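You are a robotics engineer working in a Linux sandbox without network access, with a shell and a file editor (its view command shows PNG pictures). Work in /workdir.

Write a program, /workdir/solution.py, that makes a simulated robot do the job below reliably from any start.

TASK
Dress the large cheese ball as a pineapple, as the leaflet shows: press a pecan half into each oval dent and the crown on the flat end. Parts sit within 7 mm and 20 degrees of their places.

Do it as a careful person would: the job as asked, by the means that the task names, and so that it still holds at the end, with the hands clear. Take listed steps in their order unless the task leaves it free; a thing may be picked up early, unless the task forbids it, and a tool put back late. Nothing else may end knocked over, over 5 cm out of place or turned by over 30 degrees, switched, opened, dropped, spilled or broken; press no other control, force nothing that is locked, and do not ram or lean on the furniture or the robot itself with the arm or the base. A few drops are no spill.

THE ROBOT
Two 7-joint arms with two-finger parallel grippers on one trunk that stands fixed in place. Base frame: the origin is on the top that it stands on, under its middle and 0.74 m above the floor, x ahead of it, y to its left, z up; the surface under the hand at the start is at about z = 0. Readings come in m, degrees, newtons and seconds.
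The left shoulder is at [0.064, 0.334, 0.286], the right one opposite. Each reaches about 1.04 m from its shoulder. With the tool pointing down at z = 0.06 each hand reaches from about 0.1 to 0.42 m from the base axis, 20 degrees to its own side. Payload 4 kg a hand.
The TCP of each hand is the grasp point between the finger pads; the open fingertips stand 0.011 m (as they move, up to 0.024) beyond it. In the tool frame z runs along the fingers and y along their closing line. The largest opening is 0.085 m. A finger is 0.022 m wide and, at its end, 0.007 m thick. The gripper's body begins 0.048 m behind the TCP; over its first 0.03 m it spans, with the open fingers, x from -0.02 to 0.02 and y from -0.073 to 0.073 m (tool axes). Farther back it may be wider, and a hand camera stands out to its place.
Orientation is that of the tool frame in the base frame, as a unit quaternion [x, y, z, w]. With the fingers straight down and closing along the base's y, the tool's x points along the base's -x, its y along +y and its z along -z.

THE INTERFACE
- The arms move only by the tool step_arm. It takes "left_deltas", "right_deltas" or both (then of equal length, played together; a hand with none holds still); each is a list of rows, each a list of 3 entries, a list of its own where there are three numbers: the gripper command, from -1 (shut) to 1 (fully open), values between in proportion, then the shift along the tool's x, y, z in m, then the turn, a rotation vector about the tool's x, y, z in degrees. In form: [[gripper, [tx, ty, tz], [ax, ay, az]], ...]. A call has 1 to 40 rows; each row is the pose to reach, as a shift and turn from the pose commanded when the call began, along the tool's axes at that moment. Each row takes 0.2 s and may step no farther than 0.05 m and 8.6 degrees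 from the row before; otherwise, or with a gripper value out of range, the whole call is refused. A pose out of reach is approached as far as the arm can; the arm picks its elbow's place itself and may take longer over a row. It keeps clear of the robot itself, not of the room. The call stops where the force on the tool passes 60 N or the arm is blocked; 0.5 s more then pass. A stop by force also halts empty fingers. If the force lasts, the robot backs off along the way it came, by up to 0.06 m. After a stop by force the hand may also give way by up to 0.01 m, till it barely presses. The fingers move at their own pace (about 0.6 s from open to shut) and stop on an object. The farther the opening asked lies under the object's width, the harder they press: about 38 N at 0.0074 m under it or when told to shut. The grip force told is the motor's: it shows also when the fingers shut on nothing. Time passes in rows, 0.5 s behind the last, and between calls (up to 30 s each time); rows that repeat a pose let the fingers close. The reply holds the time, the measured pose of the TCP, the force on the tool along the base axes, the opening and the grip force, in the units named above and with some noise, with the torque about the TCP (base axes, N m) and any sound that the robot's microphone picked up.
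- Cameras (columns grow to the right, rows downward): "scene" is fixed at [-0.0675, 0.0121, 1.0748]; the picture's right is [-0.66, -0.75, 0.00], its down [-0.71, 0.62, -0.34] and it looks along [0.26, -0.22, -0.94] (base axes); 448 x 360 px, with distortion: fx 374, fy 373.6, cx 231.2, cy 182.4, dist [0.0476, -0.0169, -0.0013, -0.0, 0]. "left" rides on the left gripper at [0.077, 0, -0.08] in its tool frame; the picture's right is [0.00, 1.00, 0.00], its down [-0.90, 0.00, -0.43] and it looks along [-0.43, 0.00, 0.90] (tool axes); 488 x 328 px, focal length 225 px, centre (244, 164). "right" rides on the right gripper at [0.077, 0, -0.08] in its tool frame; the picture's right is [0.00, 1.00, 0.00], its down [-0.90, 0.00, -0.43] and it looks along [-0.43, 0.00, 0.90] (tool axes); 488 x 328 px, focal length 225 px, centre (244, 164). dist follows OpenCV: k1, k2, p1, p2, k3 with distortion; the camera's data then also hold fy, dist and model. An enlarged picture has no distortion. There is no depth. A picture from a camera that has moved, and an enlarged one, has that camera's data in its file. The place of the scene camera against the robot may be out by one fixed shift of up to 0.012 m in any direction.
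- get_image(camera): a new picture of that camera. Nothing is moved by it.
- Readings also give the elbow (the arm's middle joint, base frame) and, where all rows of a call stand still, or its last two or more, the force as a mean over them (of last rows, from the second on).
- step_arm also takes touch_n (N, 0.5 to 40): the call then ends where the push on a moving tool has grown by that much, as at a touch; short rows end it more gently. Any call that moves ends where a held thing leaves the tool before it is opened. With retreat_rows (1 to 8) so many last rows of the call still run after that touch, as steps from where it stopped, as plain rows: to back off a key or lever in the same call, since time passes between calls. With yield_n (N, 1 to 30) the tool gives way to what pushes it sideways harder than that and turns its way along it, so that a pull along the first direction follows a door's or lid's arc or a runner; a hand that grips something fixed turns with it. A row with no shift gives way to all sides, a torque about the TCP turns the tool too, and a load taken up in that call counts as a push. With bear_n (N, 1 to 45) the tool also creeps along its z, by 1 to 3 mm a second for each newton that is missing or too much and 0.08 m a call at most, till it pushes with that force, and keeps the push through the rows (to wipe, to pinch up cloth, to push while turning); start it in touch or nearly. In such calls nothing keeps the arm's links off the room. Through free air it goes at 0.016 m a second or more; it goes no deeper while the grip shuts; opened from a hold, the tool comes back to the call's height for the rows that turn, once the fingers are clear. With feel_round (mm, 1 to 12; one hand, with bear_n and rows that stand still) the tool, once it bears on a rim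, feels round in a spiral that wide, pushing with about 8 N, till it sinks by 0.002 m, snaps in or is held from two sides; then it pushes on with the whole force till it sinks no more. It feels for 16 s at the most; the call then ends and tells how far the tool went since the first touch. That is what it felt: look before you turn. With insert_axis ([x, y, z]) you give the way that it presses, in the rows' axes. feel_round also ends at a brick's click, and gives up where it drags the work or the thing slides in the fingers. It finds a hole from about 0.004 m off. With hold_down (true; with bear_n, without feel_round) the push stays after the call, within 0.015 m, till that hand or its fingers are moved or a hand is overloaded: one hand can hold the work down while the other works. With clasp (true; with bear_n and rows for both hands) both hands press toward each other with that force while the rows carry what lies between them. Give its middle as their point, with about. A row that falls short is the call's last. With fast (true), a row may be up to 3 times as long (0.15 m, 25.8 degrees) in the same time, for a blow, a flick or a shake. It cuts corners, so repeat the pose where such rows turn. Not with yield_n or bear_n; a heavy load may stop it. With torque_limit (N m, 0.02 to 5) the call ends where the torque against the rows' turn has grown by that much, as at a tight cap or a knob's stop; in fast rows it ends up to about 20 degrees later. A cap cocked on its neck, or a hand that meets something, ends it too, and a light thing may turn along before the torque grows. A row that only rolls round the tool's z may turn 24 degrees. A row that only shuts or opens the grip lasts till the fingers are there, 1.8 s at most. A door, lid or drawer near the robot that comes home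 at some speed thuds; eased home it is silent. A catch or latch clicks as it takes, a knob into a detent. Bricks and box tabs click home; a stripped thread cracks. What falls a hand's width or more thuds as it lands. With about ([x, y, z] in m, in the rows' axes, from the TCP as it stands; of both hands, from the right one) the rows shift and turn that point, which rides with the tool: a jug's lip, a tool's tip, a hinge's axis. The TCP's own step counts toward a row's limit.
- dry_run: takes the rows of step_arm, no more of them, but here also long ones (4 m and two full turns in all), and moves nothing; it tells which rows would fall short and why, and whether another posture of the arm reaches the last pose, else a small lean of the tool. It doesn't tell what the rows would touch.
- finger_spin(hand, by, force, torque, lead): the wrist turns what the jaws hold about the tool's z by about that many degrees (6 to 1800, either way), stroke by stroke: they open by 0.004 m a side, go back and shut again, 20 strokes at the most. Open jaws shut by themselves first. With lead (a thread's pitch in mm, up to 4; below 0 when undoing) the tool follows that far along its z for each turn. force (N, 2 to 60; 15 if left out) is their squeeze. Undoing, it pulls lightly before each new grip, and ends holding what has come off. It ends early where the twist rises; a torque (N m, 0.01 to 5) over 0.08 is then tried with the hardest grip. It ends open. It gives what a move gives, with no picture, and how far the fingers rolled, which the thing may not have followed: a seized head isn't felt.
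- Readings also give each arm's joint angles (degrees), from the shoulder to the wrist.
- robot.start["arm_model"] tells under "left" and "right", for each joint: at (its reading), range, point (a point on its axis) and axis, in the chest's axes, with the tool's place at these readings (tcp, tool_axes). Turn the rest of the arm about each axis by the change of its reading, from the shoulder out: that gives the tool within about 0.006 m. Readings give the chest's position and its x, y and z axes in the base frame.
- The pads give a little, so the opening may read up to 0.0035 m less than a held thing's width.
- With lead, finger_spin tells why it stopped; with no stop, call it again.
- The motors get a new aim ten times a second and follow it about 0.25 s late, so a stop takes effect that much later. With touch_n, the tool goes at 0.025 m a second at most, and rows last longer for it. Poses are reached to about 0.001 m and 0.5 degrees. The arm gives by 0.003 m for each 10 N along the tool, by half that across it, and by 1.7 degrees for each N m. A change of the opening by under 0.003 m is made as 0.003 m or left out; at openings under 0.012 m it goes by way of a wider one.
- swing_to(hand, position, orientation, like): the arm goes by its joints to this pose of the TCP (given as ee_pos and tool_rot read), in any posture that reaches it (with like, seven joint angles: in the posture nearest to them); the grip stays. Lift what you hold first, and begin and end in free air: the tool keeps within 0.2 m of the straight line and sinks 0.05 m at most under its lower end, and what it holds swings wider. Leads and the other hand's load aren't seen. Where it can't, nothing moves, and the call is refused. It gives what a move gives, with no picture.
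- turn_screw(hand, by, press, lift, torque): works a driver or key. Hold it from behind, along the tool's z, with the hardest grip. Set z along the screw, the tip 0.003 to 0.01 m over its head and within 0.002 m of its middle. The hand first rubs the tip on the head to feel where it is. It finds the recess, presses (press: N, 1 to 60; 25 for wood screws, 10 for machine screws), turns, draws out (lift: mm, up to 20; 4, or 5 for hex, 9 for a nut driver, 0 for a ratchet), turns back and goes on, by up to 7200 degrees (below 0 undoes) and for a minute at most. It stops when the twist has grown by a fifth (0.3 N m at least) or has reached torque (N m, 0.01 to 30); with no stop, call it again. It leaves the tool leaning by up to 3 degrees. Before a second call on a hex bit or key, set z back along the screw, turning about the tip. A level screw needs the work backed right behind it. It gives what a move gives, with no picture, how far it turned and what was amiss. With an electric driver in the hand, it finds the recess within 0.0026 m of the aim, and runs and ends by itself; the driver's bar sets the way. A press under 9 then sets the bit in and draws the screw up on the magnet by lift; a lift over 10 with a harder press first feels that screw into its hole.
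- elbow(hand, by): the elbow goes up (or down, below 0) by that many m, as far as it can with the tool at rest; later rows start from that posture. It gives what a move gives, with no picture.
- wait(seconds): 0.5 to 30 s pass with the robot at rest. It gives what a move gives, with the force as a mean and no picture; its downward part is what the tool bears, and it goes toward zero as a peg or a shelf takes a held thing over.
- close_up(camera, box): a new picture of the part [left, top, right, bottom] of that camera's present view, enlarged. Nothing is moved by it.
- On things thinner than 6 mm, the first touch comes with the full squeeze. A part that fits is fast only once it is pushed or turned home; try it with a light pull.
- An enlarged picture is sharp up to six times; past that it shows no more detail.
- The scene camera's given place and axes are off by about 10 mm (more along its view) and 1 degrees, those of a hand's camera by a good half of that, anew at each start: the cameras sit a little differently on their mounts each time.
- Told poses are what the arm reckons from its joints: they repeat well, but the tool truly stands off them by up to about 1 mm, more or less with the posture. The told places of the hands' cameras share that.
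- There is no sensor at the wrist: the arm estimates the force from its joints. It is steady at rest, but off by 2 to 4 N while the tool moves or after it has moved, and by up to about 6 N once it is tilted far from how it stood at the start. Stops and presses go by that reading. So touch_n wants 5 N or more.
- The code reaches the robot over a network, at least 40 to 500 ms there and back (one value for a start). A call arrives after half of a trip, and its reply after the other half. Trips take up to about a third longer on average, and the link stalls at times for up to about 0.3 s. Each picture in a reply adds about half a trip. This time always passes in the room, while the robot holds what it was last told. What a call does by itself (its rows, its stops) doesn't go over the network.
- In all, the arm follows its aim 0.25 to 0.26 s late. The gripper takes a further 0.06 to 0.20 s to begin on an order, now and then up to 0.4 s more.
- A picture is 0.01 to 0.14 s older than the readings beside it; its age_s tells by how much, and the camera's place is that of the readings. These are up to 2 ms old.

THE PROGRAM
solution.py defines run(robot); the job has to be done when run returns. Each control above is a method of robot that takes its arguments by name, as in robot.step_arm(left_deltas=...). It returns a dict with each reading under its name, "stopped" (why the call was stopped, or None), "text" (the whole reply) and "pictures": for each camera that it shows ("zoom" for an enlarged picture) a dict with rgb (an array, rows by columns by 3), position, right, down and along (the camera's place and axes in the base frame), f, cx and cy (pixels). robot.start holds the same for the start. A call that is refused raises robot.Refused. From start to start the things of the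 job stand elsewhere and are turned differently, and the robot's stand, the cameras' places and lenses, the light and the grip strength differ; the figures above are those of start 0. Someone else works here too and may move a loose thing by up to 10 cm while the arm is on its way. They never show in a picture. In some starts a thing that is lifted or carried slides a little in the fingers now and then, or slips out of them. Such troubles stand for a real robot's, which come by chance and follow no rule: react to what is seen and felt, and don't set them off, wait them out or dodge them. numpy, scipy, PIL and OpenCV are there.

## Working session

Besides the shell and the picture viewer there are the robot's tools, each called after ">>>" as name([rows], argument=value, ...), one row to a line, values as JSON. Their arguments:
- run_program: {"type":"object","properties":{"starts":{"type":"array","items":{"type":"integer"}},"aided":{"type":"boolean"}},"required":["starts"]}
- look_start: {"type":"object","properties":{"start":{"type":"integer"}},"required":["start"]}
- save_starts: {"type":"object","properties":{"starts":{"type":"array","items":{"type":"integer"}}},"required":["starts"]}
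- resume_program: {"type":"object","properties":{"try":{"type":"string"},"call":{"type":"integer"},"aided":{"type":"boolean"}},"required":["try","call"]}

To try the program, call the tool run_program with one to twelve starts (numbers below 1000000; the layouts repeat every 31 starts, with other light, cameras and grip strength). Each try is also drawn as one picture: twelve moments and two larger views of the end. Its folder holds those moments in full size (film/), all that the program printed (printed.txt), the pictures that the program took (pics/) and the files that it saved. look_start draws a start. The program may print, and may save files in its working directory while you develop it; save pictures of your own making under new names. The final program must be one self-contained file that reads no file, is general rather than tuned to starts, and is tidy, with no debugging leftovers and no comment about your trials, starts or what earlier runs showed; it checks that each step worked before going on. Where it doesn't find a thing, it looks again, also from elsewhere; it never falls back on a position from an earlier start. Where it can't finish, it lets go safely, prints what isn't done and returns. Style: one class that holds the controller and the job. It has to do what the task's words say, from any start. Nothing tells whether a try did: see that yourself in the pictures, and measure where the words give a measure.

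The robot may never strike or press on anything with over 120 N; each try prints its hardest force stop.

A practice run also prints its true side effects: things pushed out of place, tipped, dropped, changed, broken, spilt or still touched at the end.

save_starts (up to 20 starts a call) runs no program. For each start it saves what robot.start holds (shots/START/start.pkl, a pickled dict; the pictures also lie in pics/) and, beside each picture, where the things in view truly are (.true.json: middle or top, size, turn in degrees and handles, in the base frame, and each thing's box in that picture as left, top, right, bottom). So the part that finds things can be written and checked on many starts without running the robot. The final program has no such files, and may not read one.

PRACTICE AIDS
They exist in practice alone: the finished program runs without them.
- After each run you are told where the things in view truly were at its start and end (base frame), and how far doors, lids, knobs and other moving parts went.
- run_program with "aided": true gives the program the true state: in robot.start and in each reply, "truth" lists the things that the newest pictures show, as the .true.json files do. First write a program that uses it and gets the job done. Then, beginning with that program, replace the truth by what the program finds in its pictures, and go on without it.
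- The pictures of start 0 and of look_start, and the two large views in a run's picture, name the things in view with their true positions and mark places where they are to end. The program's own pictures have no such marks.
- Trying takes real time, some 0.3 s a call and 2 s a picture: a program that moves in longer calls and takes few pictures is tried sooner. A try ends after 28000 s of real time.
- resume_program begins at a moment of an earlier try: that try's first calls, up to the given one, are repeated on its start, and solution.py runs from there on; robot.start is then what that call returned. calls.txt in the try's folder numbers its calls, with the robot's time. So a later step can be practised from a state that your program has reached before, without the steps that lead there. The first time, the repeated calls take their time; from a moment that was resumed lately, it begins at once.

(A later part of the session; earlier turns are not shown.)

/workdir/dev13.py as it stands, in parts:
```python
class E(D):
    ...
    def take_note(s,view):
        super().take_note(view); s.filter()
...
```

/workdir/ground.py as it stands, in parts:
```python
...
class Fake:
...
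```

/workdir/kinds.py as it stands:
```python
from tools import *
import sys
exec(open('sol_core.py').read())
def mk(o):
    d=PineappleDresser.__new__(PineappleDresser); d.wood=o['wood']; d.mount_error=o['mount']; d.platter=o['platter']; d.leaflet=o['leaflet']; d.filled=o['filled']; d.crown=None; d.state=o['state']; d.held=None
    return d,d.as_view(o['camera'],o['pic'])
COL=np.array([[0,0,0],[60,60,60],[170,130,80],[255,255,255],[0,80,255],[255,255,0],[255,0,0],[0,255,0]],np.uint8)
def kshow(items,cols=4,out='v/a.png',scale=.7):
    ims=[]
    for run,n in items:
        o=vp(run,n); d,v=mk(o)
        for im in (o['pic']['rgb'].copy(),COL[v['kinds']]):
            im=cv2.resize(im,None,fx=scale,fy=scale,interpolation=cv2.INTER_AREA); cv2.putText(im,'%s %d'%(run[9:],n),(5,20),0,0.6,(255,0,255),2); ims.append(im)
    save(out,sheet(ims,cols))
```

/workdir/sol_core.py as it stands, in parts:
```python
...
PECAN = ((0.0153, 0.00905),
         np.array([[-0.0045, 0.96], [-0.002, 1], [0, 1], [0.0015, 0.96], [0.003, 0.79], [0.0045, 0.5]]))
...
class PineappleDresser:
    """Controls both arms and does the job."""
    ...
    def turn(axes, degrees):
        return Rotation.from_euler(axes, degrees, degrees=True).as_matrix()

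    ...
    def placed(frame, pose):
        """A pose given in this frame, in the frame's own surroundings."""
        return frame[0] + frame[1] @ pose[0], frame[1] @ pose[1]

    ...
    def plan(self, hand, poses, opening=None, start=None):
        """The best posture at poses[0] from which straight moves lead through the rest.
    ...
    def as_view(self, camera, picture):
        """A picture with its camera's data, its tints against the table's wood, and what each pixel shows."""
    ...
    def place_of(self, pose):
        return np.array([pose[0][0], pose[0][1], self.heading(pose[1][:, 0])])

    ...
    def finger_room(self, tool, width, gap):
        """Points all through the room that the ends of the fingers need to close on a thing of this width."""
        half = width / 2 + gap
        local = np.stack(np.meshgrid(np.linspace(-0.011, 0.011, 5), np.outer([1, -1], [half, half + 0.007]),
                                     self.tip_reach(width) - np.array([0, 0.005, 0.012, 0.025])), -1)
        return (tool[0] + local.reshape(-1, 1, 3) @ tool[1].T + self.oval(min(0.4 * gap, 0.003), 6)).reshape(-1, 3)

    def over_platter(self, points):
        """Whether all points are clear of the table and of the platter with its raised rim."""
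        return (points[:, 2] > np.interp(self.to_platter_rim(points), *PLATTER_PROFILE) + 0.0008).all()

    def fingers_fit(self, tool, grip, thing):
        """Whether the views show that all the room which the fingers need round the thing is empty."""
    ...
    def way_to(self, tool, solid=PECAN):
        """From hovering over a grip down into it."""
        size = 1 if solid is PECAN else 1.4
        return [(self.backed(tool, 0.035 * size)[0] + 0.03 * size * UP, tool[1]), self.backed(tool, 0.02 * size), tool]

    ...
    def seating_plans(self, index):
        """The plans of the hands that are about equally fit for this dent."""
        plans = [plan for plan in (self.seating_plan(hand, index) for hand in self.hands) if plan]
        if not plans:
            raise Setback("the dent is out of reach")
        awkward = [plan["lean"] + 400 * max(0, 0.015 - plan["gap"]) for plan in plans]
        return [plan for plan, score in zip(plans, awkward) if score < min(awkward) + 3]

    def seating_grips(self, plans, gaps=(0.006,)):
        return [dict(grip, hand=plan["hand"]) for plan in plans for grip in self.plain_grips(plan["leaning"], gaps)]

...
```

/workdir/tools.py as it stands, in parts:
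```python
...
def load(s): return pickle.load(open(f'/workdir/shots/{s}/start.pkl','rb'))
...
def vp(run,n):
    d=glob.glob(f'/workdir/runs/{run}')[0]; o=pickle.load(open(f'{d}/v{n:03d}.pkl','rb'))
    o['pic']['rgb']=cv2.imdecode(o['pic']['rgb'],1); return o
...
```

```bash
cd /workdir && cat src/50_job.py src/90_run.py
```

```text
    # ------------------------------------------------------------------ the pecans

    def seating_plan(self, hand, index):
        """A plan to hold a pecan into a dent; the fingers lean off its normal only where the arm needs that."""
        place, axes = self.pecan_place(index)
        if index in STEEP:  # a little downhill, so that the upper finger keeps off the next row
            place = place - np.copysign(0.0015, axes[2, 1]) * axes[:, 1]
        plans = []
        for lean in (0,) if self.held else (0, 4, 8, 12, 16):
            for leaning in [self.held["grip"]["leaning"]] if self.held else self.leanings(lean):
                for grip in self.plain_grips(leaning):
                    tool = self.placed((place, axes), grip["pose"])
                    plan = self.plan(hand, [self.backed(tool, 0.045), tool], 0.022)
                    if plan:
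                        plans.append(dict(plan, lean=lean, leaning=leaning, cost=plan["cost"] + 0.25 * lean))
            if any(plan["gap"] > 0.015 or plan["lean"] < lean for plan in plans):
                break
        return self.cheapest(plans)

    def seating_plans(self, index):
        """The plans of the hands that are about equally fit for this dent."""
        plans = [plan for plan in (self.seating_plan(hand, index) for hand in self.hands) if plan]
        if not plans:
            raise Setback("the dent is out of reach")
        awkward = [plan["lean"] + 400 * max(0, 0.015 - plan["gap"]) for plan in plans]
        return [plan for plan, score in zip(plans, awkward) if score < min(awkward) + 3]

    def seating_grips(self, plans, gaps=(0.006,)):
        return [dict(grip, hand=plan["hand"]) for plan in plans for grip in self.plain_grips(plan["leaning"], gaps)]

    def choose_pecan(self, index, hands):
        """The loose pecan to try next. Those near the platter, which both hands reach, are kept for last."""
        def order(pecan):
            if self.lies_on_ball(pecan):
                off = [np.linalg.norm(pecan - self.pecan_place(dent)[0]) for dent in range(len(DENTS))]
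                waiting = min(off) < 0.008 and np.argmin(off) != index
                return self.tries_at(pecan) + (2 if waiting else -2)
            reaching = [hand for hand in hands if np.linalg.norm(pecan - self.chain[hand]["point"][1]) < 0.7]
            return (self.tries_at(pecan) + 0.7 * (not reaching) + 0.15 * (self.active not in reaching)
                    - 0.5 * np.linalg.norm(pecan - self.platter[0]))

        def fewest_tries():
            return min(map(self.tries_at, self.pecans), default=4)

        patience = 2 if len(self.pecans) + len(self.filled) >= len(DENTS) else 0
        while fewest_tries() > patience and self.look_further():
            pass
        if fewest_tries() in (4, 9):
            self.ground[:] = UNSEEN
            while fewest_tries() > 2 and self.look_further(0.28):
                pass
        if not self.pecans:
            raise Setback("no loose pecan is seen")
        return min(self.pecans, key=order)

    def shift_pecan(self, pecan, plans):
        """Turn a pecan over, or lay it flat where it can be taken for one of these seating plans."""
        pose = pecan["pose"]
        upside_down = pose[1][2, 2] < 0
        if abs(pose[1][2, 1]) > 0.85:
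            plan = self.taking_plan(pecan, self.edge_grips(pose))
        else:
            plan = upside_down and pecan["flat"] and self.taking_plan(pecan, self.flipping_grips())
        side = FLIP if upside_down and not plan else np.eye(3)
        plan = plan or self.taking_plan(pecan, self.shifting_grips(side))
        if not plan:
            if self.to_crown(pose[0] + 0.05 * UP) < 0.1 and not self.crowned:
                return self.shift_crown(self.measure_crown(), self.crowning_ways())
            raise Setback("no grip fits the pecan")
        self.take(plan, pecan)
        grips = self.flipping_grips() if side is FLIP else self.seating_grips(plans)
        self.put_down(lambda spot: self.taking_plan({"solid": PECAN, "pose": self.placed(spot, (0.0045 * UP, side))},
                                                    grips))

    def pecan_place(self, index):
        return self.backed(self.on_ball(DENTS[index]), -0.0045)

    def is_seated(self, pose, index):
        """Whether a pecan at this pose lies well within what is allowed."""
        place, axes = self.pecan_place(index)
        turned = min(self.twist(pose[1], axes @ self.turn("z", yaw)) for yaw in (0, 180))
        return np.linalg.norm(pose[0] - place) < 0.0052 and turned < 13

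    def press_home(self, plan, index, pecan):
        """From hovering, press on the pecan in a dent with the shut fingertips, and check that it stays.

        One that stays in a steep dent sticks already.
        """
        hand, (hover, (_, axes)) = plan["hand"], plan["poses"]
        if index not in STEEP:
            normal = self.on_ball(DENTS[index])[1][:, 2]
            top = pecan[0] + 0.0045 * normal - self.tip_reach(0) * axes[:, 2], axes
            self.set_opening(hand, 0)
            felt = self.press(hand, top, normal, np.arange(0.005, -0.0061, -0.001), 5, 0.0035)
            self.withdraw(hand, hover)
            self.set_opening(hand, 0.03)
            if not felt or not self.pecan_in(hand, index):
                raise Setback("the pecan did not stay in its dent")
        self.filled.add(index)
        self.forget_pecan(pecan[0])

    def pecan_in(self, hand, index):
        """The pose of the pecan that the hand's camera sees well seated in a dent, dome up, or None."""
        dent, place = self.on_ball(DENTS[index]), self.pecan_place(index)
        sighting = self.sight(self.photo(hand, place[0], 0.028), PECAN, place[0], 0.012)
        if not sighting or not sighting["grooved"]:
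            return None
        pose, misfit = self.fit_solid(PECAN, [sighting], place, dent, True)
        return pose if misfit < 0.9 and self.is_seated(pose, index) else None

    def hover_at_ball(self, planner):
        """Go to the first pose of a plan; if the platter has moved, measure it and plan anew. Gives the plan."""
        for again in (False, True):
            plan = planner()
            if not plan:
                raise Setback("that place on the ball is out of reach")
            self.go(plan)
            if again or self.platter_stands(self.photo(plan["hand"])):
                return plan
            self.locate_platter()

    def pecan_between_fingers(self, hand, index):
        """Where the pecan at a dent shows, in the dent's frame."""
        place, axes = self.pecan_place(index)
        sighting = self.sight(self.photo(hand, place, 0.028), PECAN, place, 0.012)
        if not sighting:
            raise Setback("no pecan shows between the fingers")
        eye, ray = (sighting["eye"] - place) @ axes, sighting["ray"] @ axes
        return eye - ray * eye[2] / ray[2]

    def lay_in(self, hand, index, tool, force):
        """Press the held pecan into its dent and open the fingers a little; tells whether it stays there.

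        If it does not stick it slides onto the lower finger; then it is gripped again.
        """
        axes, held = self.on_ball(DENTS[index])[1], self.held
        self.press(hand, tool, axes[:, 2], PECAN_STEPS, force, 0.0008 + 0.0003 * force)
        touching, before = self.pose(hand)[0], self.pecan_between_fingers(hand, index)
        self.held = None
        self.glide(hand, opening=self.state[hand + "_grip_width"] + 0.004, rest=8, within=0.012)
        along, across, _ = self.pecan_between_fingers(hand, index) - before
        if abs(across) < 0.0009 and abs(along) < 0.002:
            return True
        self.glide(hand, (touching + along * axes[:, 0] - 0.0003 * axes[:, 2], tool[1]), rest=2, within=0.012)
        self.grasp(hand, held["grip"])
        self.held = held
        self.glide(hand, (tool[0] + PECAN_STEPS[0] * axes[:, 2], tool[1]), step=0.003, rest=0, within=0.012)
        return False

    def seat_pecan(self, index):
        """Lay the held pecan into its dent, let go and press it home."""
        hand = self.held["hand"]
        plan = self.hover_at_ball(lambda: self.seating_plan(hand, index))
        hover, tool = plan["poses"]
        if not any(self.lay_in(hand, index, tool, force) for force in (2.5, 2.5, 2, 3.5) * 2):
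            raise Setback("the pecan does not stick")
        self.glide(hand, self.backed(self.aim[hand], 0.009), step=0.003, rest=0, within=0.012)
        self.withdraw(hand, hover)
        pecan = self.pecan_in(hand, index)
        if not pecan:
            raise Setback("the pecan does not lie well in its dent")
        self.press_home(plan, index, pecan)

    def fill_dent(self, index):
        """One try to fill a dent; it may end with a pecan only brought into a better place."""
        if self.holds(PECAN):
            return self.seat_pecan(index)
        plans = self.seating_plans(index)
        self.tried.append(self.choose_pecan(index, [plan["hand"] for plan in plans]))
        pecan = self.inspect(PECAN, self.tried[-1])
        place = self.tried[-1] = pecan["pose"][0]
        if any(self.is_seated(pecan["pose"], other) for other in self.filled):
            return self.forget_pecan(place)
        if self.is_seated(pecan["pose"], index):
            plan = self.cheapest(plans)
            self.go(plan)
            return self.press_home(plan, index, pecan["pose"])
        ready = pecan["flat"] and pecan["pose"][1][2, 2] > 0
        plan = ready and self.taking_plan(pecan, self.seating_grips(plans, (0.006, 0.0035, 0.002)))
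        if plan:
            self.take(plan, pecan, for_ball=True)
            self.seat_pecan(index)
        elif not ready or self.tries_at(place) > 1 or all(map(self.tries_at, self.pecans)):
            self.shift_pecan(pecan, plans)

    def firm_up(self, index):
        """Press a seated pecan once more, since the fingers may have loosened it while laying its neighbours."""
        self.holds(None)
        hand = min(self.seating_plans(index), key=lambda plan: plan["cost"] + 3 * (plan["hand"] != self.active))["hand"]
        self.set_opening(hand, 0.03)
        plan = self.hover_at_ball(lambda: self.seating_plan(hand, index))
        pecan = self.pecan_in(hand, index)
        self.filled.discard(index)
        if not pecan:
            raise Setback("a pecan has left its place")
        self.press_home(plan, index, pecan)

    def look_over(self):
        """Look at the seated pecans from both sides and from above, and go to those that seem out of place."""
        doubtful = set(self.filled)
        for side in (1, 0, -1):
            place, axes = self.on_ball((-45, 30 * side, 50, 0, -25 * side))
            hand = self.look_at(place, 0.2, self.hands, normal=axes[:, 2], lean=24)
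            doubtful -= {index for index in doubtful
                         if hand and np.sign(DENTS[index][1]) == side and self.pecan_in(hand, index)}
        for index in sorted(doubtful):
            self.attempt(self.firm_up, index)
        return not doubtful

    # ------------------------------------------------------------------ the crown

    def crowning_plan(self, hand, slant, roll):
        """A plan to hold the crown onto the flat end in this grip, and to draw the open fingers back."""
        seat, plans = self.on_ball(SEAT), []
        normal = seat[1][:, 2]
        for side in (180, 165, 195, 150, 210, 130, 230):
            tool = _, axes = self.placed(self.backed(seat, -0.059), self.crown_grip(roll, slant, side))
            before = tool[0] + 0.015 * normal, axes
            poses = [(before[0] + 0.02 * normal + 0.03 * UP, axes), before, tool, before, self.backed(before, 0.065)]
            plan = self.over_platter(self.finger_room(tool, 2 * TUFT_RADIUS, 0.008)) and self.plan(hand, poses, 0.07)
            if plan:
                plans.append(dict(plan, cost=plan["cost"] + abs(side - 180) / 50))
        return self.cheapest(plans)

    def crowning_ways(self):
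        """What crowning costs for each hand, slant and roll in which it can be done."""
        plans = {way: self.crowning_plan(*way) for way in product(self.hands, SLANTS, (0, 180))}
        return {way: 0.5 * plan["cost"] for way, plan in plans.items() if plan}

    def crown_taking_plan(self, crown, ways):
        return self.taking_plan(crown, [dict(grip, hand=hand, later=ways[hand, slant, roll])
                                        for grip in self.crown_grips(crown["pose"]) for hand, slant, roll in ways
                                        if (slant, roll) == (grip["slant"], grip["roll"])])

    def shift_crown(self, crown, ways):
        """Bring the crown to a free spot from which it can be taken to the ball in one of these ways."""
        plan = self.taking_plan(crown, self.crown_grips(crown["pose"]))
        if not plan:
            raise Setback("no grip fits the crown")
        self.take(plan, crown)
        resting = (0.06 * UP, np.eye(3)) if plan["grip"]["slant"] <= 60 else (TUFT_RADIUS * UP, crown["pose"][1])
        self.put_down(lambda spot: all(np.linalg.norm(spot[0] - pecan) > 0.12 for pecan in self.pecans)
                      and self.crown_taking_plan({"solid": CROWN, "pose": self.placed(spot, resting)}, ways))

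    def measure_crown(self):
        """Inspect the crown, after a search if its place is not known."""
        for distance in (0.42, 0.34):
            if self.crown is None:
                self.note_crown(self.photo("scene"))
            while self.crown is None and self.look_further(distance):
                pass
            if self.crown:
                crown = self.inspect(CROWN, self.crown[0])
                self.crown = crown["pose"]
                return crown
            self.ground[:] = UNSEEN
        raise Setback("the crown is not seen")

    def crown_error(self):
        """How far the crown is from the middle of the flat end; infinite unless it stands on that."""
        seat = self.on_ball(SEAT)
        offset = (self.backed(self.crown, 0.03)[0] - seat[0]) @ seat[1]
        on_seat = abs(offset[2] - 0.029) < 0.008 and self.angle(self.crown[1][:, 2], seat[1][:, 2]) < 9
        return np.linalg.norm(offset[:2]) if on_seat else np.inf

    def press_crown(self):
        """Press the held crown onto the flat end, and keep pushing while the fingers open."""
        hand, grip = self.held["hand"], self.held["grip"]
        _, before, tool, _, clear = self.hover_at_ball(
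            lambda: self.crowning_plan(hand, grip["slant"], grip["roll"]))["poses"]
        seat = self.on_ball(SEAT)
        normal = seat[1][:, 2]
        self.glide(hand, before)
        self.press(hand, tool, normal, CROWN_STEPS, 3)
        self.held, self.crown = None, (seat[0] + 0.059 * normal, seat[1])
        further = self.aim[hand][0] - 0.001 * normal, tool[1]
        self.glide(hand, further, opening=0.07, step=0.001, rest=3, within=0.012)
        self.glide(hand, before, step=0.003, within=0.012)
        self.withdraw(hand, clear)

    def put_on_crown(self, tries):
        """One try to put the crown on; it counts once the crown is seen to stay there."""
        if self.holds(CROWN):
            return self.press_crown()
        crown, allowed = self.measure_crown(), min(0.004 + 0.0003 * tries, 0.006)
        if self.crown_error() < 0.015:
            self.locate_platter()
            self.crown = crown["pose"]
        if self.crown_error() <= allowed:
            self.crowned = True
            return
        ways = self.crowning_ways()
        plan = self.crown_taking_plan(crown, ways)
        if plan:
            self.take(plan, crown, for_ball=True)
            self.press_crown()
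        else:
            self.shift_crown(crown, ways)

    # ------------------------------------------------------------------ the job

    def has_time(self):
        return self.state["t"] < self.deadline

    def get_bearings(self):
        views = [self.as_view(camera, picture) for camera, picture in self.robot.start["pictures"].items()]
        self.find_leaflet(views)
        self.find_platter(views)
        for view in views:
            if view["camera"] in HANDS:
                self.take_note(view)
            self.note_crown(view)
        while self.crown is None and self.look_further(0.42):
            pass

    def recover(self):
        """After a setback: get clear of the work and, if the hand was at the platter, look that over."""
        hand = self.active
        pose = self.aim[hand] = self.pose(hand)
        if self.to_low_things(self.backed(pose, -0.02)[0]) < 0.025:
            if not self.held and self.is_holding(hand):
                self.set_opening(hand, min(self.state[hand + "_grip_width"] + 0.007, FULL_OPENING))
            self.withdraw(hand, *self.way_to(pose)[1::-1])
        if self.calibrated and self.to_platter_rim(pose[0]) < 0.04 and self.has_time():
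            self.locate_platter()

    def attempt(self, step, *arguments):
        """Run a step and give its result; after a setback, make ready for the next one."""
        for action in (lambda: step(*arguments), self.recover, self.recover, self.recover):
            try:
                return action()
            except (Setback, ValueError, self.robot.Refused) as setback:
                print(f"Setback: {setback}.")

    def fill_dents(self):
        for index in range(len(DENTS)):
            for _ in range(15):
                if index not in self.filled and self.has_time():
                    self.attempt(self.fill_dent, index)

    def crown_ball(self):
        self.crowned, self.deadline = False, self.state["t"] + TIME_FOR_CROWN
        for tries in range(20):
            if not self.crowned and self.has_time():
                self.attempt(self.put_on_crown, tries)

    def finish(self):
        """Empty the hand, take it away and tell what is not done."""
        for _ in range(3):
            self.attempt(self.holds, None)
        self.attempt(self.park, self.active)
        empty = [index + 1 for index in range(len(DENTS)) if index not in self.filled]
        if empty:
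            print(f"Not done: no pecan sits in dents {empty}.")
        if not self.crowned:
            print("Not done: the crown does not sit on the flat end.")

    def dress(self):
        self.get_bearings()
        for _ in range(3):
            if not self.calibrated:
                self.attempt(self.calibrate)
        self.fill_dents()
        for index in sorted(self.filled):
            self.attempt(self.firm_up, index)
        for _ in range(3):
            self.fill_dents()
            self.crown_ball()
            self.attempt(self.holds, None)
            self.deadline = self.state["t"] + TIME_FOR_REPAIRS
            if self.attempt(self.look_over):
                break
        self.finish()


def run(robot):
    PineappleDresser(robot).dress()
```

```bash
cd /workdir && cat dev_base.py dev_log.py dev5.py dev13.py mk.sh ed.py; ls runs | tail -12; df -h . | tail -1
```

```text
import pickle, sys, time, traceback
np.set_printoptions(suppress=True,precision=4,linewidth=160)
class Spy:
    def __init__(s,r): s.r=r; s.start=r.start; s.Refused=r.Refused; s.n=0; s.truth=r.start.get('truth'); s.pic=None; s.calls=0
    def __getattr__(s,k):
        def f(**a):
            o=getattr(s.r,k)(**a); s.calls+=1
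            if o.get('pictures'):
                s.truth=o.get('truth'); s.pic=list(o['pictures'].values())[0]; s.n+=1
            if 'sound' in o['text'].lower() or 'thud' in o['text'].lower(): print('   SOUND',[l for l in o['text'].split('\n') if 'sound' in l.lower() or 'thud' in l.lower()])
            return o
        return f
class Dev(PineappleDresser):
    keep=True
    def __init__(s,robot): super().__init__(Spy(robot))
    def photo(s,camera,point=None,radius=None):
        v=super().photo(camera,point,radius); v['n']=s.robot.n; v['truth']=s.robot.truth
        if s.keep:
            p=dict(s.robot.pic); p['rgb']=cv2.imencode('.png',p['rgb'])[1]
            pickle.dump(dict(pic=p,camera=camera,point=point,radius=radius,truth=s.robot.truth,mount=dict(s.mount_error),platter=s.platter,leaflet=s.leaflet,filled=set(s.filled),wood=dict(s.wood),state={k:v for k,v in s.state.items() if k not in('pictures','truth','text','arm_model')},call=s.robot.calls),open('v%03d.pkl'%s.robot.n,'wb'))
        return v
    def swing(s,h,pose,q):
        q0=s.joints(h)
        try: super().swing(h,pose,q)
        finally:
            dq=np.degrees(s.joints(h)-q)
            if np.abs(dq).max()>15: print('  SWING DEVIATES call',s.robot.calls,h,'from',np.degrees(q0).round(1),'like',np.degrees(q).round(1),'got',np.degrees(s.joints(h)).round(1),pose[0])
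    def log(s,h,tag=''):
        o=s.state; p,R=s.pose(h)
        print(tag,'dev',((s.aim[h][0]-p)@R*1e3).round(1),'F',(np.array(o[h+'_contact_force'])@R).round(1),'w',o[h+'_grip_width'],'gf',o[h+'_grip_force'],o['stopped'] or '')
    def near(s,p,name='pecan half'):
        T=[t for t in s.robot.truth or [] if t['name']==name]
        if not T: return None
        return min(T,key=lambda t:np.linalg.norm(np.array(t['centre'])-p))
def tp(t):
    return t and (t['centre'],t['yaw'],t['tilt'])
class D(Dev):
    def say(s,*a): print('[%d c%d p%d]'%(s.state['t'],s.robot.calls,s.robot.n),*a,flush=True)
    def fit_rims(s,traced,hands=()):
        m=super().fit_rims(traced,hands); s.say('fit',[len(r[0]) for v,r in traced],round(m,2),s.place_of(s.platter),*[(h,(s.mount_error[h][:3]*1e3).round(1),np.degrees(s.mount_error[h][3:]).round(2)) for h in hands], tp(s.near(s.platter[0],'large cheese ball'))); return m
    def inspect(s,solid,near):
        s.say('inspect','pecan' if solid is PECAN else 'crown',near.round(3),'hints',len(s.pecans))
        t=super().inspect(solid,near); p,R=t['pose']
        s.say('   ->',p.round(4),'yaw %.0f tilt %.0f'%(s.heading(R[:,0 if solid is PECAN else 2]),s.angle(R[:,2],UP)),'flat',t['flat'],'mis %.2f'%t['misfit'],[int(x['grooved']) for x in t['sightings']],'true',tp(s.near(p,'pecan half' if solid is PECAN else 'pineapple crown')))
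        return t
    def look_further(s,d=.36):
        r=super().look_further(d); s.say('look_further',r,len(s.pecans)); return r
    def take(s,plan,thing,for_ball=False):
        g=plan['grip']; R=plan['poses'][-1][1]
        s.say('take',plan['hand'],'cost %.1f gap %.4f w %.4f tilt %.0f'%(g['cost'],g['gap'],g['width'],s.angle(-R[:,2],UP)),'clear %.3f'%plan['gap'],g.get('slant',''))
        super().take(plan,thing,for_ball); s.log(plan['hand'],'    lifted')
    def put_down(s,*a):
        s.say('put_down'); super().put_down(*a); s.say('   at',s.aim[s.active][0])
    rec=None
    def glide(s,hand,*p,**k):
        super().glide(hand,*p,**k)
        if s.rec is not None: s.rec.append((s.pose(hand)[0],np.array(s.state[hand+'_contact_force'])))
    def press(s,hand,pose,normal,heights,force,lag=.006):
        s.rec=[]; r=None
        try: r=super().press(hand,pose,normal,heights,force,lag); return r
        finally:
            rec,s.rec=s.rec,None; F=np.array([f@normal for p,f in rec]); F0=np.median(F[:3]) if rec else 0
            s.say('   press',hand,r,'lean %.0f'%s.angle(-pose[1][:,2],normal),'F0 %.1f'%F0,' '.join('%.1f:%.1f'%(1e3*(p-pose[0])@normal,f-F0) for (p,_),f in list(zip(rec,F))[-7:]))
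    def pecan_between_fingers(s,hand,index):
        r=super().pecan_between_fingers(hand,index); s.btw.append((r[:2]*1e3).round(1)); return r
    def lay_in(s,hand,index,tool,force):
        s.btw=[]; r=None
        try: r=super().lay_in(hand,index,tool,force); return r
        finally: s.say('   lay_in',index,r,*s.btw,'w',s.state[hand+'_grip_width'])
    def look_over(s): s.say('=== look_over'); r=super().look_over(); s.say('   filled',len(s.filled),r); return r
    def fit_solid(s,solid,sightings,first,floor=None,flat=False):
        r=super().fit_solid(solid,sightings,first,floor,flat); s.lastfit=r,sightings; return r
    def pecan_in(s,hand,index):
        s.lastfit=None; r=super().pecan_in(hand,index); c,R=s.backed(s.on_ball(DENTS[index]),-.0045); msg=''
        if s.lastfit:
            (p,A),m=s.lastfit[0]; msg='err %s yaw %.0f mis %.2f gr %.3f'%(((p-c)@R*1e3).round(1),s.heading(R.T@A[:,0]),m,s.lastfit[1][0]['grooved'])
        t=s.near(c); b=s.near(c,'large cheese ball')
        if t and b:
            keep=s.platter; s.platter=(np.r_[b['centre'][:2],0],s.turn('z',b['yaw'])); c2,R2=s.backed(s.on_ball(DENTS[index]),-.0045); s.platter=keep
            msg+=' TRUE err %s yaw %.0f tilt %.0f'%(((t['centre']-c2)@R2*1e3).round(0),(t['yaw']-s.heading(R2[:,0])+90)%180-90,t['tilt']-s.angle(R2[:,2],UP))
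        s.say('   in',index,bool(r),msg); return r
    def match_platter(s,view,reach):
        b=s.place_of(s.platter); r=super().match_platter(view,reach); d=s.place_of(s.platter)-b
        s.say('   match',r,(d*[1e3,1e3,1]).round(1)); return r
    def fill_dent(s,i): s.say('=== dent',i); super().fill_dent(i)
    def park(s,h,w=None): s.say('park',h); super().park(h,w)
    def crown_error(s):
        r=super().crown_error(); c=s.near(s.platter[0],'pineapple crown'); b=s.near(s.platter[0],'large cheese ball'); m=''
        if c and b:
            keep=s.platter; s.platter=(np.r_[b['centre'][:2],0],s.turn('z',b['yaw'])); seat=s.on_ball(SEAT); s.platter=keep
            m=((c['centre']-seat[0])@seat[1]*1e3).round(0),c['tilt']
        s.say('   crown error %.1f'%(1e3*r),'TRUE',m); return r
    def locate_platter(s): s.say('locate_platter'); super().locate_platter()
    def firm_up(s,i): s.say('=== firm',i); super().firm_up(i)
    def put_on_crown(s,i): s.say('=== crown',i); super().put_on_crown(i)
    def route(s,h,g):
        t=time.process_time(); r=super().route(h,g); t=time.process_time()-t
        if r is None or t>3: s.say('   route',h,r and len(r),'%.1fs'%t,np.degrees(s.joints(h)).round(),np.degrees(g).round())
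        return r
    def attempt(s,step,*a):
        def f(*a):
            try: return step(*a)
            except ValueError: traceback.print_exc(file=sys.stdout); raise
        return super().attempt(f,*a)
    def final(s):
        T={}
        for cam in ('scene',):
            s.robot.get_image(camera=cam)
        tr=s.robot.truth
        if not tr: return ''
        b=s.near(s.platter[0],'large cheese ball')
        if not b: return 'ball hidden'
        s.platter=(np.r_[b['centre'][:2],0],s.turn('z',b['yaw'])); out=[]
        for i in range(14):
            c,R=s.pecan_place(i); t=s.near(c)
            out.append('%.0f/%.0f'%(1e3*np.linalg.norm(t['centre']-c),abs((t['yaw']-s.heading(R[:,0])+90)%180-90)) if t else '-')
        c=s.near(s.platter[0],'pineapple crown'); seat=s.on_ball(SEAT)
        return ' '.join(out)+' crown '+(str((((c['centre']-seat[0])@seat[1]*1e3).round(0),c['tilt'])) if c else '-')
    def recover(s): s.log(s.active,'recover'); super().recover()
def run(robot):
    so=sys.stdout; sys.stdout=open('log.txt','w'); t0=time.time(); d=D(robot); d.deadline=2400
    global TIME_FOR_CROWN, TIME_FOR_REPAIRS
    TIME_FOR_CROWN=600; TIME_FOR_REPAIRS=300
    try: d.dress()
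    except Exception: traceback.print_exc(file=sys.stdout); traceback.print_exc(file=so)
    d.say('end real',time.time()-t0,'cpu',time.process_time()); f=d.final(); d.say('FINAL',f); sys.stdout.close(); sys.stdout=so
    print('filled',len(d.filled),'crowned',d.crowned,'t',d.state['t'],f)
class E(D):
    ban=None; drop=False
    def take_note(s,view):
        super().take_note(view); s.filter()
    def filter(s):
        if s.ban is not None: s.pecans=[p for p in s.pecans if all(np.linalg.norm((p-b)[:2])>.022 for b in s.ban)]
    def choose_pecan(s,index,hands):
        if s.ban is not None and s.pecans and min(map(s.tries_at,s.pecans))<=2: return min(s.pecans,key=s.tries_at)
        return super().choose_pecan(index,hands)
    def seat_pecan(s,index):
        if not s.drop: return super().seat_pecan(index)
        hand=s.held['hand']; plan=s.hover_at_ball(lambda: s.seating_plan(hand,index)); hover,tool=plan['poses']
        A=s.on_ball(DENTS[index])[1]; r=s.rng
        s.glide(hand,(tool[0]+A@[r.uniform(-.004,.004),-np.sign(A[2,1])*r.uniform(0,.004),.004],tool[1]))
        s.held=None; s.set_opening(hand,.032); s.withdraw(hand,hover); s.drop=False
    def alltruth(s):
        T=[]
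        for cam in ('scene',s.active,OTHER[s.active]):
            s.robot.get_image(camera=cam); T+=s.robot.truth or []
        return T
    def mon(s,tag):
        T=s.alltruth(); P={tuple(t['centre']):t for t in T if t['name']=='pecan half'}
        out=''
        for c,t in P.items():
            c=np.array(c)
            if s.to_platter_rim(c)<0:
                p=(c-s.platter[0])@s.platter[1]*1e3
                out+=' | %s yaw %d tilt %d'%(p.round(0),(t['yaw']-s.heading(s.platter[1][:,0])+90)%180-90,t['tilt'])
        s.say('MON',tag,out); return [np.array(c) for c in P]
def run(robot):
    so=sys.stdout; sys.stdout=open('log.txt','w'); t0=time.time(); s=E(robot); s.deadline=1100
    s.rng=np.random.default_rng(int(abs(robot.start['left_ee_pos'][0])*1e5))
    try:
        s.get_bearings(); s.attempt(s.calibrate)
        for index in s.rng.permutation([10,11,12,13]):
            index=int(index)
            if s.state['t']>800: break
            s.drop=True; s.ban=None
            for _ in range(6):
                if s.drop: s.attempt(s.fill_dent,index)
            P=s.mon('dropped %d'%index); keep=list(s.pecans)
            s.ban=[p for p in P+keep if s.to_platter_rim(p)>0]; s.filter(); t1=s.state['t']
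            s.attempt(s.recover)
            for k in range(8):
                if index not in s.filled and s.has_time(): s.attempt(s.fill_dent,index)
            s.say('EPISODE',index,index in s.filled,'%.0f'%(s.state['t']-t1)); s.mon('end'); s.pecans+=keep; s.ban=None
            s.attempt(s.holds,None)
    except Exception: traceback.print_exc(file=sys.stdout); traceback.print_exc(file=so)
    s.say('end real',time.time()-t0,'cpu',time.process_time()); sys.stdout.close(); sys.stdout=so
#!/bin/bash
cd /workdir; cat src/[0-8]*.py > sol_core.py; cat sol_core.py dev_base.py dev_log.py $1 > solution.py; python3 -c "import ast;ast.parse(open('solution.py').read())"
def sub(p,*pairs):
    s=open(p).read()
    for a,b in pairs:
        if isinstance(a,tuple):
            i=s.index(a[0]); j=s.index(a[1],i); s=s[:i]+b+s[j:]
        else:
            assert s.count(a)==1,(p,a,s.count(a)); s=s.replace(a,b)
    open(p,'w').write(s)
056_start6
056_start7
056_start8
056_start9
057_start0
057_start13
057_start14
057_start21
057_start26
057_start3
057_start5
057_start9
/dev/vda        252G   12G   71G  14% /
```

```bash
cd /workdir && grep -n "" runs/057_start5/log.txt | tail -60 | cut -c1-220
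```

```text
146:[588 c372 p125] === dent 11
147:[588 c372 p125] inspect pecan [ 0.46  -0.32   0.006] hints 1
148:[594 c377 p128]    -> [ 0.4599 -0.3198  0.0046] yaw -45 tilt 0 flat True mis 0.20 [0.086 0.103] true ([0.46, -0.32, 0.005], 134.0, 0)
149:[594 c377 p128] take right cost 0.0 gap 0.0060 w 0.0181 tilt 0 clear 0.060 
150:    lifted dev [-0.6 -0.2  0.1] F [0.1 0.8 1.7] w 0.0167 gf 10.3 
151:[604 c384 p129] put_down
152:[612 c390 p129]    at [ 0.46   -0.4     0.0928]
153:[612 c390 p129] === dent 11
154:[612 c390 p129] inspect pecan [ 0.46  -0.4    0.006] hints 1
155:[618 c395 p132]    -> [ 0.4601 -0.4003  0.0046] yaw -45 tilt 0 flat True mis 0.22 [0.087 0.109] true ([0.46, -0.4, 0.005], 135.0, 0)
156:[618 c395 p132] take right cost 0.0 gap 0.0060 w 0.0181 tilt 0 clear 0.060 
157:    lifted dev [ 0.3 -0.2  0.1] F [-0.1  0.4  1.9] w 0.0167 gf 10.6 
158:[629 c402 p133] put_down
159:[637 c408 p133]    at [ 0.5    -0.32    0.0928]
160:[637 c408 p133] === dent 11
161:[637 c408 p133] inspect pecan [ 0.5   -0.32   0.006] hints 1
162:[642 c413 p136]    -> [ 0.499  -0.3202  0.0045] yaw 136 tilt 0 flat True mis 0.21 [0.091 0.104] true ([0.5, -0.32, 0.005], 135.0, 0)
163:[642 c413 p136] take right cost 0.0 gap 0.0060 w 0.0181 tilt 0 clear 0.060 
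164:    lifted dev [ 0.  -0.1  0.2] F [-0.1  0.6  0.3] w 0.0167 gf 10.4 
165:[654 c420 p137] put_down
166:[664 c426 p137]    at [ 0.34   -0.44    0.0928]
167:[664 c426 p137] EPISODE 11 False 276
168:[664 c429 p140] MON end  | [-70.  53.  42.] yaw 5 tilt 39
169:[664 c429 p140] === dent 13
170:[664 c429 p140] inspect pecan [ 0.34  -0.44   0.006] hints 13
171:[673 c436 p143]    -> [ 0.3392 -0.4406  0.0045] yaw -180 tilt 0 flat True mis 0.22 [0.096 0.096] true ([0.34, -0.441, 0.005], 180.0, 0)
172:[673 c436 p143] take right cost 0.0 gap 0.0060 w 0.0181 tilt 0 clear 0.015 
173:    lifted dev [ 0.3 -0.3 -0.2] F [-0.2 -0.5 -0. ] w 0.0167 gf 10.9 
174:[698 c453 p148] MON dropped 13  | [-72. -81.  15.] yaw -14 tilt 151 | [-70.  53.  42.] yaw 5 tilt 39
175:recover dev [0.5 0.3 0.4] F [ 0.4 -0.7  0.5] w 0.0319 gf 0.0 
176:[698 c453 p148] locate_platter
177:[701 c455 p149]    match True [0. 0. 0.]
178:[705 c458 p151]    match True [0. 0. 0.]
179:[710 c461 p153]    match True [0. 0. 0.]
180:[710 c462 p154] fit [201, 102, 126] 0.54 [  0.1917   0.0475 -88.1023] ([0.192, 0.047, 0.029], -88.0, 0)
181:[710 c462 p154] === dent 13
182:[710 c462 p154] inspect pecan [0.099 0.123 0.008] hints 1
183:[718 c467 p157]    -> [0.1087 0.116  0.0126] yaw 76 tilt 180 flat True mis 0.28 [0.016 0.035] true ([0.108, 0.117, 0.015], -102.0, 151)
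184:[718 c467 p157] take right cost 3.5 gap 0.0060 w 0.0306 tilt 15 clear 0.026 
185:    lifted dev [ 0.2 -0.3  0.5] F [ 0.3 -0.3  1.6] w 0.0289 gf 8.3 
186:[730 c475 p158] put_down
187:[747 c483 p158]    at [ 0.5088 -0.4     0.0938]
188:[747 c483 p158] === dent 13
189:[747 c483 p158] inspect pecan [ 0.5   -0.4    0.006] hints 1
190:[752 c488 p161]    -> [ 0.4965 -0.4014  0.0044] yaw 92 tilt 180 flat True mis 0.25 [0.037 0.023] true ([0.497, -0.401, 0.005], -87.0, 180)
191:[752 c488 p161] take right cost 4.3 gap 0.0060 w 0.0181 tilt 65 clear 0.008 
192:    lifted dev [-0.3 -0.2  0.2] F [-0.1 -0.7  3.5] w 0.0167 gf 10.7 
193:[769 c496 p162] put_down
194:[786 c503 p162]    at [ 0.46   -0.4332  0.0795]
195:[786 c503 p162] === dent 13
196:[786 c503 p162] inspect pecan [ 0.46  -0.48   0.006] hints 1
197:[792 c508 p165]    -> [ 0.4621 -0.4611  0.0044] yaw 81 tilt 0 flat True mis 0.21 [0.095 0.125] true ([0.463, -0.462, 0.005], -99.0, 0)
198:[792 c508 p165] take right cost 0.0 gap 0.0060 w 0.0181 tilt 0 clear 0.060 
199:    lifted dev [0.2 0.2 0.7] F [ 0.7  0.6 -0.2] w 0.0167 gf 10.5 
200:[827 c529 p167]    press right True lean 0 F0 0.5 2.3:-0.1 1.2:-0.8 0.8:0.1 0.9:0.1 -0.4:-0.2 -0.4:0.2 -0.4:2.5
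201:[829 c532 p169]    lay_in 13 True [-1.4 -2.3] [-1.3 -2.3] w 0.0213
202:[832 c535 p170]    in 13 True err [ 0.9 -2.2  0. ] yaw -1 mis 0.18 gr 0.122 TRUE err [ 0. -2.  1.] yaw 0 tilt -1
203:[832 c535 p170] EPISODE 13 True 134
204:[832 c538 p173] MON end  | [-67. -53.  42.] yaw -6 tilt 39 | [-70.  53.  42.] yaw 5 tilt 39
205:[832 c538 p173] end real 891.5335965156555 cpu 63.590039443
```

```bash
cd /workdir && cat ground.py | head -60; sed -n 108,146p runs/057_start5/log.txt | cut -c1-200
```

```text
from kinds import *
class Fake:
    def __init__(s,start): s.start=start
def replay(run,upto):
    d=PineappleDresser(Fake(load(int(run.split('start')[1]))))
    for n in range(1,upto+1):
        o=vp(run,n) if os.path.exists('runs/%s/v%03d.pkl'%(run,n)) else None
        if not o or o['point'] is not None or o['camera']=='scene' or o['platter'] is None: continue
        d.wood,d.mount_error,d.platter,d.leaflet,d.filled,d.state=o['wood'],o['mount'],o['platter'],o['leaflet'],o['filled'],o['state']
        if d.state[o['camera']+'_grip_force']>3: continue
        d.take_note(d.as_view(o['camera'],o['pic']))
    im=COL[d.ground].copy(); im[d.bare>=.04]=(120,90,50); im[d.bare>=.065]=(0,120,0)
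    for p in d.pecans: c=((p-GRID[0,0])[:2]/CELL).round().astype(int); im[c[0],c[1]]=(255,0,255)
    return cv2.resize(im[::-1,::-1],None,fx=2.8,fy=2.8,interpolation=0)
if __name__=='__main__':
    ims=[replay(*a) for a in (('057_start5',116),('057_start13',131),('057_start14',74))]
    pickle.dump(ims,open('v/g%s.pkl'%sys.argv[1],'wb'))
[400 c263 p105] fit [200, 101, 91] 0.42 [  0.1916   0.0474 -88.1423] ([0.192, 0.047, 0.029], -88.0, 0)
[400 c263 p105] === dent 11
[400 c263 p105] inspect pecan [0.097 0.062 0.008] hints 1
[411 c270 p108]    -> [0.1037 0.0594 0.0127] yaw 89 tilt 180 flat True mis 0.32 [0.021 0.02 ] true ([0.103, 0.06, 0.015], -90.0, 147)
[411 c270 p108] take right cost 4.5 gap 0.0060 w 0.0306 tilt 30 clear 0.010 
    lifted dev [0.3 0.1 0.5] F [-0.2 -0.7 -0.2] w 0.0289 gf 8.4 
[434 c280 p109] put_down
[449 c288 p109]    at [0.4452 0.3052 0.0906]
[449 c288 p109] === dent 11
[449 c288 p109] inspect pecan [0.46  0.32  0.006] hints 1
[455 c294 p112]    -> [0.4627 0.3237 0.0044] yaw 135 tilt 180 flat True mis 0.23 [0.013 0.031] true ([0.463, 0.324, 0.005], 135.0, 180)
[455 c294 p112] take left cost 4.3 gap 0.0060 w 0.0181 tilt 65 clear 0.008 
[457 c295 p112] park right
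    lifted dev [-0.  -0.5  0.6] F [ 0.1  0.4 -1. ] w 0.0167 gf 10.5 
[481 c305 p113] put_down
[501 c315 p113]    at [ 0.5469 -0.3669  0.0795]
[501 c315 p113] === dent 11
[501 c315 p113] inspect pecan [ 0.58  -0.4    0.006] hints 1
[501 c315 p113] park left
[518 c323 p116]    -> [ 0.5723 -0.3937  0.0045] yaw 135 tilt 0 flat True mis 0.19 [0.104 0.104] true ([0.573, -0.394, 0.005], 135.0, 0)
[518 c323 p116] take right cost 0.0 gap 0.0060 w 0.0181 tilt 0 clear 0.060 
    lifted dev [ 0.5 -0.  -0.2] F [ 0.4 -0.6  1.1] w 0.0167 gf 11.0 
[531 c330 p117] put_down
[539 c336 p117]    at [ 0.54   -0.32    0.0928]
[539 c336 p117] === dent 11
[539 c336 p117] inspect pecan [ 0.54  -0.32   0.006] hints 1
[544 c341 p120]    -> [ 0.5401 -0.3204  0.0045] yaw -44 tilt 0 flat True mis 0.22 [0.097 0.086] true ([0.541, -0.321, 0.005], 135.0, 0)
[544 c341 p120] take right cost 0.0 gap 0.0060 w 0.0181 tilt 0 clear 0.054 
    lifted dev [0.1 0.1 0.3] F [0.5 0.4 0.6] w 0.0167 gf 10.6 
[555 c348 p121] put_down
[563 c354 p121]    at [ 0.42   -0.4     0.0928]
[563 c354 p121] === dent 11
[563 c354 p121] inspect pecan [ 0.42  -0.4    0.006] hints 1
[569 c359 p124]    -> [ 0.4201 -0.4008  0.0047] yaw -45 tilt 0 flat True mis 0.25 [0.085 0.104] true ([0.421, -0.401, 0.005], 134.0, 0)
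[569 c359 p124] take right cost 0.0 gap 0.0060 w 0.0181 tilt 0 clear 0.060 
    lifted dev [-0.2 -1.   0.4] F [ 0.4 -1.2 -0.6] w 0.0167 gf 10.4 
[580 c366 p125] put_down
[588 c372 p125]    at [ 0.46   -0.32    0.0928]
[588 c372 p125] === dent 11
```

```bash
cd /workdir && cat insp.py kinds.py; cat tools.py | head -60
```

```text
from kinds import *
from multiprocessing import Pool
def groups(d):
    G=[];cur=[]
    for f in sorted(glob.glob(d+'/v*.pkl')):
        o=pickle.load(open(f,'rb'))
        if o['radius']==0.036: cur.append((f,o))
        else:
            if len(cur)>1: G.append(cur)
            cur=[]
    return G
def one(dirn):
    out=[]
    for g in groups(dirn):
        S=[]
        for f,o in g:
            o['pic']['rgb']=cv2.imdecode(o['pic']['rgb'],1); d,v=mk(o); d.ground=np.zeros(GRID.shape[:2],int)
            s=d.sight(v,PECAN,o['point'],(.4 if S else .6)*.036)
            if s: S.append(s)
        T=[t for f,o in g for t in o['truth'] or [] if t['name']=='pecan half']
        if not T: continue
        name='%s %s'%(dirn[5:],[int(f[-7:-4]) for f,o in g])
        p=d.crossing(S) if len(S)>1 else o['point']
        t=min(T,key=lambda t:np.linalg.norm(t['centre']-p))
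        if t['tilt']<3 and not ALL: continue
        if len(S)<2: out.append((name,None,t)); continue
        th=d.fit_thing(PECAN,S[:3]); p,R=th['pose']
        out.append((name,dict(err=np.linalg.norm(p-t['centre'])*1e3,tilt=d.angle(R[:,2],UP),yaw=(d.heading(R[:,0])-t['yaw']+90)%180-90,flat=th['flat'],mis=th['misfit'],gr=[int(s['grooved']) for s in S],rim=d.to_platter_rim(p)),t))
    return out
ALL=len(sys.argv)>2
if __name__=='__main__':
    R=sum(Pool(2).map(one,sorted(glob.glob('runs/'+sys.argv[1]))),[]); bad=0
    for n,r,t in R:
        if r is None: print(n,'NONE',t['centre'],t['tilt']); bad+=1
        elif r['err']>2.6 or abs(r['tilt']-t['tilt'])>12 or abs(r['yaw'])>8 or r['mis']>.8:
            bad+=1; print(n,'err %.1f tilt %.0f/%.0f yaw %.0f mis %.2f rim %.0f'%(r['err'],r['tilt'],t['tilt'],r['yaw'],r['mis'],r['rim']*1e3),r['flat'],r['gr'],t['centre'][2])
    print(bad,'of',len(R))
from tools import *
import sys
exec(open('sol_core.py').read())
def mk(o):
    d=PineappleDresser.__new__(PineappleDresser); d.wood=o['wood']; d.mount_error=o['mount']; d.platter=o['platter']; d.leaflet=o['leaflet']; d.filled=o['filled']; d.crown=None; d.state=o['state']; d.held=None
    return d,d.as_view(o['camera'],o['pic'])
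COL=np.array([[0,0,0],[60,60,60],[170,130,80],[255,255,255],[0,80,255],[255,255,0],[255,0,0],[0,255,0]],np.uint8)
def kshow(items,cols=4,out='v/a.png',scale=.7):
    ims=[]
    for run,n in items:
        o=vp(run,n); d,v=mk(o)
        for im in (o['pic']['rgb'].copy(),COL[v['kinds']]):
            im=cv2.resize(im,None,fx=scale,fy=scale,interpolation=cv2.INTER_AREA); cv2.putText(im,'%s %d'%(run[9:],n),(5,20),0,0.6,(255,0,255),2); ims.append(im)
    save(out,sheet(ims,cols))
import pickle, json, numpy as np, cv2
def load(s): return pickle.load(open(f'/workdir/shots/{s}/start.pkl','rb'))
def truth(s):
    out=[]
    for c in ('scene','left','right'):
        for t in json.load(open(f'/workdir/shots/{s}/pics/000_{c}.true.json'))['things']:
            if not any(o['name']==t['name'] and o['centre']==t['centre'] for o in out): out.append(t)
    return out
def save(name,rgb): cv2.imwrite(name,cv2.cvtColor(rgb,cv2.COLOR_RGB2BGR))
def sheet(ims,cols):
    h=max(i.shape[0] for i in ims); w=max(i.shape[1] for i in ims)
    rows=(len(ims)+cols-1)//cols
    o=np.zeros((rows*h,cols*w,3),np.uint8)
    for k,i in enumerate(ims): o[k//cols*h:k//cols*h+i.shape[0],k%cols*w:k%cols*w+i.shape[1]]=i
    return o
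import os,glob
def rd(run,n):
    d=glob.glob(f'/workdir/runs/{run:03d}_*')[0] if isinstance(run,int) else run
    return pickle.load(open(f'{d}/{n}.pkl','rb'))[0]
def show(run,names,cols=3,out='v/a.png',scale=1):
    ims=[]
    for n in names:
        try: im=rd(run,n)['rgb'].copy()
        except FileNotFoundError: continue
        if scale!=1: im=cv2.resize(im,None,fx=scale,fy=scale,interpolation=cv2.INTER_CUBIC)
        cv2.putText(im,n,(5,20),0,0.6,(255,0,0),2); ims.append(im)
    save(out,sheet(ims,cols))
class Plot:
    def __init__(s,xr,yr,w=800,h=800,step=(.1,.1)):
        s.xr,s.yr,s.w,s.h=xr,yr,w,h; s.im=np.full((h,w,3),255,np.uint8)
        for x in np.arange(np.ceil(xr[0]/step[0])*step[0],xr[1],step[0]):
            u=s.px(x,0)[0]; cv2.line(s.im,(u,0),(u,h),(225,225,225)); cv2.putText(s.im,'%g'%round(x,3),(u-10,h-4),0,.35,(0,0,0))
        for y in np.arange(np.ceil(yr[0]/step[1])*step[1],yr[1],step[1]):
            v=s.px(0,y)[1]; cv2.line(s.im,(0,v),(w,v),(225,225,225)); cv2.putText(s.im,'%g'%round(y,3),(2,v),0,.35,(0,0,0))
    def px(s,x,y): return int((x-s.xr[0])/(s.xr[1]-s.xr[0])*s.w),int((s.yr[1]-y)/(s.yr[1]-s.yr[0])*s.h)
    def dot(s,x,y,c,r=2): cv2.circle(s.im,s.px(x,y),r,c,-1)
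    def line(s,xs,ys,c): cv2.polylines(s.im,[np.array([s.px(x,y) for x,y in zip(xs,ys)])],False,c,1)
def vp(run,n):
    d=glob.glob(f'/workdir/runs/{run}')[0]; o=pickle.load(open(f'{d}/v{n:03d}.pkl','rb'))
    o['pic']['rgb']=cv2.imdecode(o['pic']['rgb'],1); return o
def vshow(run,ns,cols=4,out='v/a.png',scale=1):
    ims=[]
    for n in ns:
        try: im=vp(run,n)['pic']['rgb'].copy()
        except FileNotFoundError: continue
        if scale!=1: im=cv2.resize(im,None,fx=scale,fy=scale,interpolation=cv2.INTER_AREA)
        cv2.putText(im,str(n),(5,20),0,0.6,(255,0,0),2); ims.append(im)
    save(out,sheet(ims,cols))
```

```bash
cd /workdir && ./mk.sh dev13.py && cat > loop5.py <<'EOF'
from kinds import *
from ground import Fake
run='057_start5'
d=PineappleDresser(Fake(load(5)))
def use(n):
    o=vp(run,n); d.wood,d.mount_error,d.platter,d.leaflet,d.filled,d.state=o['wood'],o['mount'],o['platter'],o['leaflet'],o['filled'],o['state']
    return o,d.as_view(o['camera'],o['pic'])
for n in range(1,119):
    if not os.path.exists('runs/%s/v%03d.pkl'%(run,n)): continue
    o=vp(run,n)
    if o['point'] is not None or o['camera']=='scene' or o['platter'] is None: continue
    o,v=use(n)
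    if d.state[o['camera']+'_grip_force']>3: continue
    d.take_note(v)
V=[use(n)[1] for n in (118,119,120)]
d.active='right'
print('crown',d.crown and d.crown[0],'platter',d.place_of(d.platter))
plans=d.seating_plans(11); print([(p['hand'],p['lean'],p['gap']) for p in plans])
pose=(np.array([0.5401,-0.3204,0.0045]),d.turn('z',-44))
grips=d.seating_grips(plans,(0.006,0.0035,0.002))
for g in grips:
    tool=d.placed(pose,g['pose'])
    print(g['hand'],g['gap'],d.fingers_fit(tool,g,dict(solid=PECAN,pose=pose,views=V)),bool(d.plan(g['hand'],d.way_to(tool),.03)), tool[0], d.over_platter(d.finger_room(tool,g['width'],g['gap'])), d.finger_room(tool,g['width'],0)[:,2].min())
EOF
python3 loop5.py
```

```text
crown [ 0.27171633 -0.44639947  0.06      ] platter [ 1.91290681e-01  4.75075185e-02 -8.79939224e+01]
[('right', 12, np.float64(0.023461029951917955))]
right 0.006 False True [ 0.54001427 -0.31548856  0.0277802 ] False 0.0006933811817683641
right 0.0035 False True [ 0.54001427 -0.31548856  0.0277802 ] False 0.0006933811817683641
right 0.002 False True [ 0.54001427 -0.31548856  0.0277802 ] False 0.0006933811817683641
right 0.006 False True [ 0.54018573 -0.32531144  0.0277802 ] False 0.0006933811817683641
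right 0.0035 False True [ 0.54018573 -0.32531144  0.0277802 ] False 0.0006933811817683641
right 0.002 False True [ 0.54018573 -0.32531144  0.0277802 ] False 0.0006933811817683641
```

```bash
cd /workdir && grep -h -A1 "take .* w 0.0181 tilt \(4\|8\|12\|16\) " runs/05[1-7]_*/log.txt | grep -v "^--" | cut -c1-110 | awk 'NR%2==1{a=$0;next}{print substr(a,index(a,"take")), "|", $0}' | sort -k10 | awk '{print $2,$6,"tilt",$10,$13,$14,$15,$16,$17,$18,$19,$20}' | sort -k4,4n | awk '{c[$4" "$6]++} END{for(k in c) print k,c[k]}' | sort -n; grep -h "lean [1-9]" runs/05[1-7]_*/log.txt | grep -v "lean [3-9][0-9]\|lean 10" | awk '{print $8}' | sort -n | uniq -c
```

```text
4 Setback: 1
4 [101 1
4 [142 1
4 [213 1
4 [219 1
4 [261 2
4 [281 1
4 [296 1
4 [361 1
4 [386 1
4 [422 1
4 [435 1
4 [441 1
4 [593 1
4 [777 1
4 [85 1
4 [97 1
4 lifted 18
8 Setback: 4
8 [118 1
8 [267 1
8 [298 1
8 [426 1
8 [448 1
8 [487 1
8 lifted 10
12 [192 1
12 lifted 1
     49 4
      2 7
     43 8
     31 14
     43 15
```

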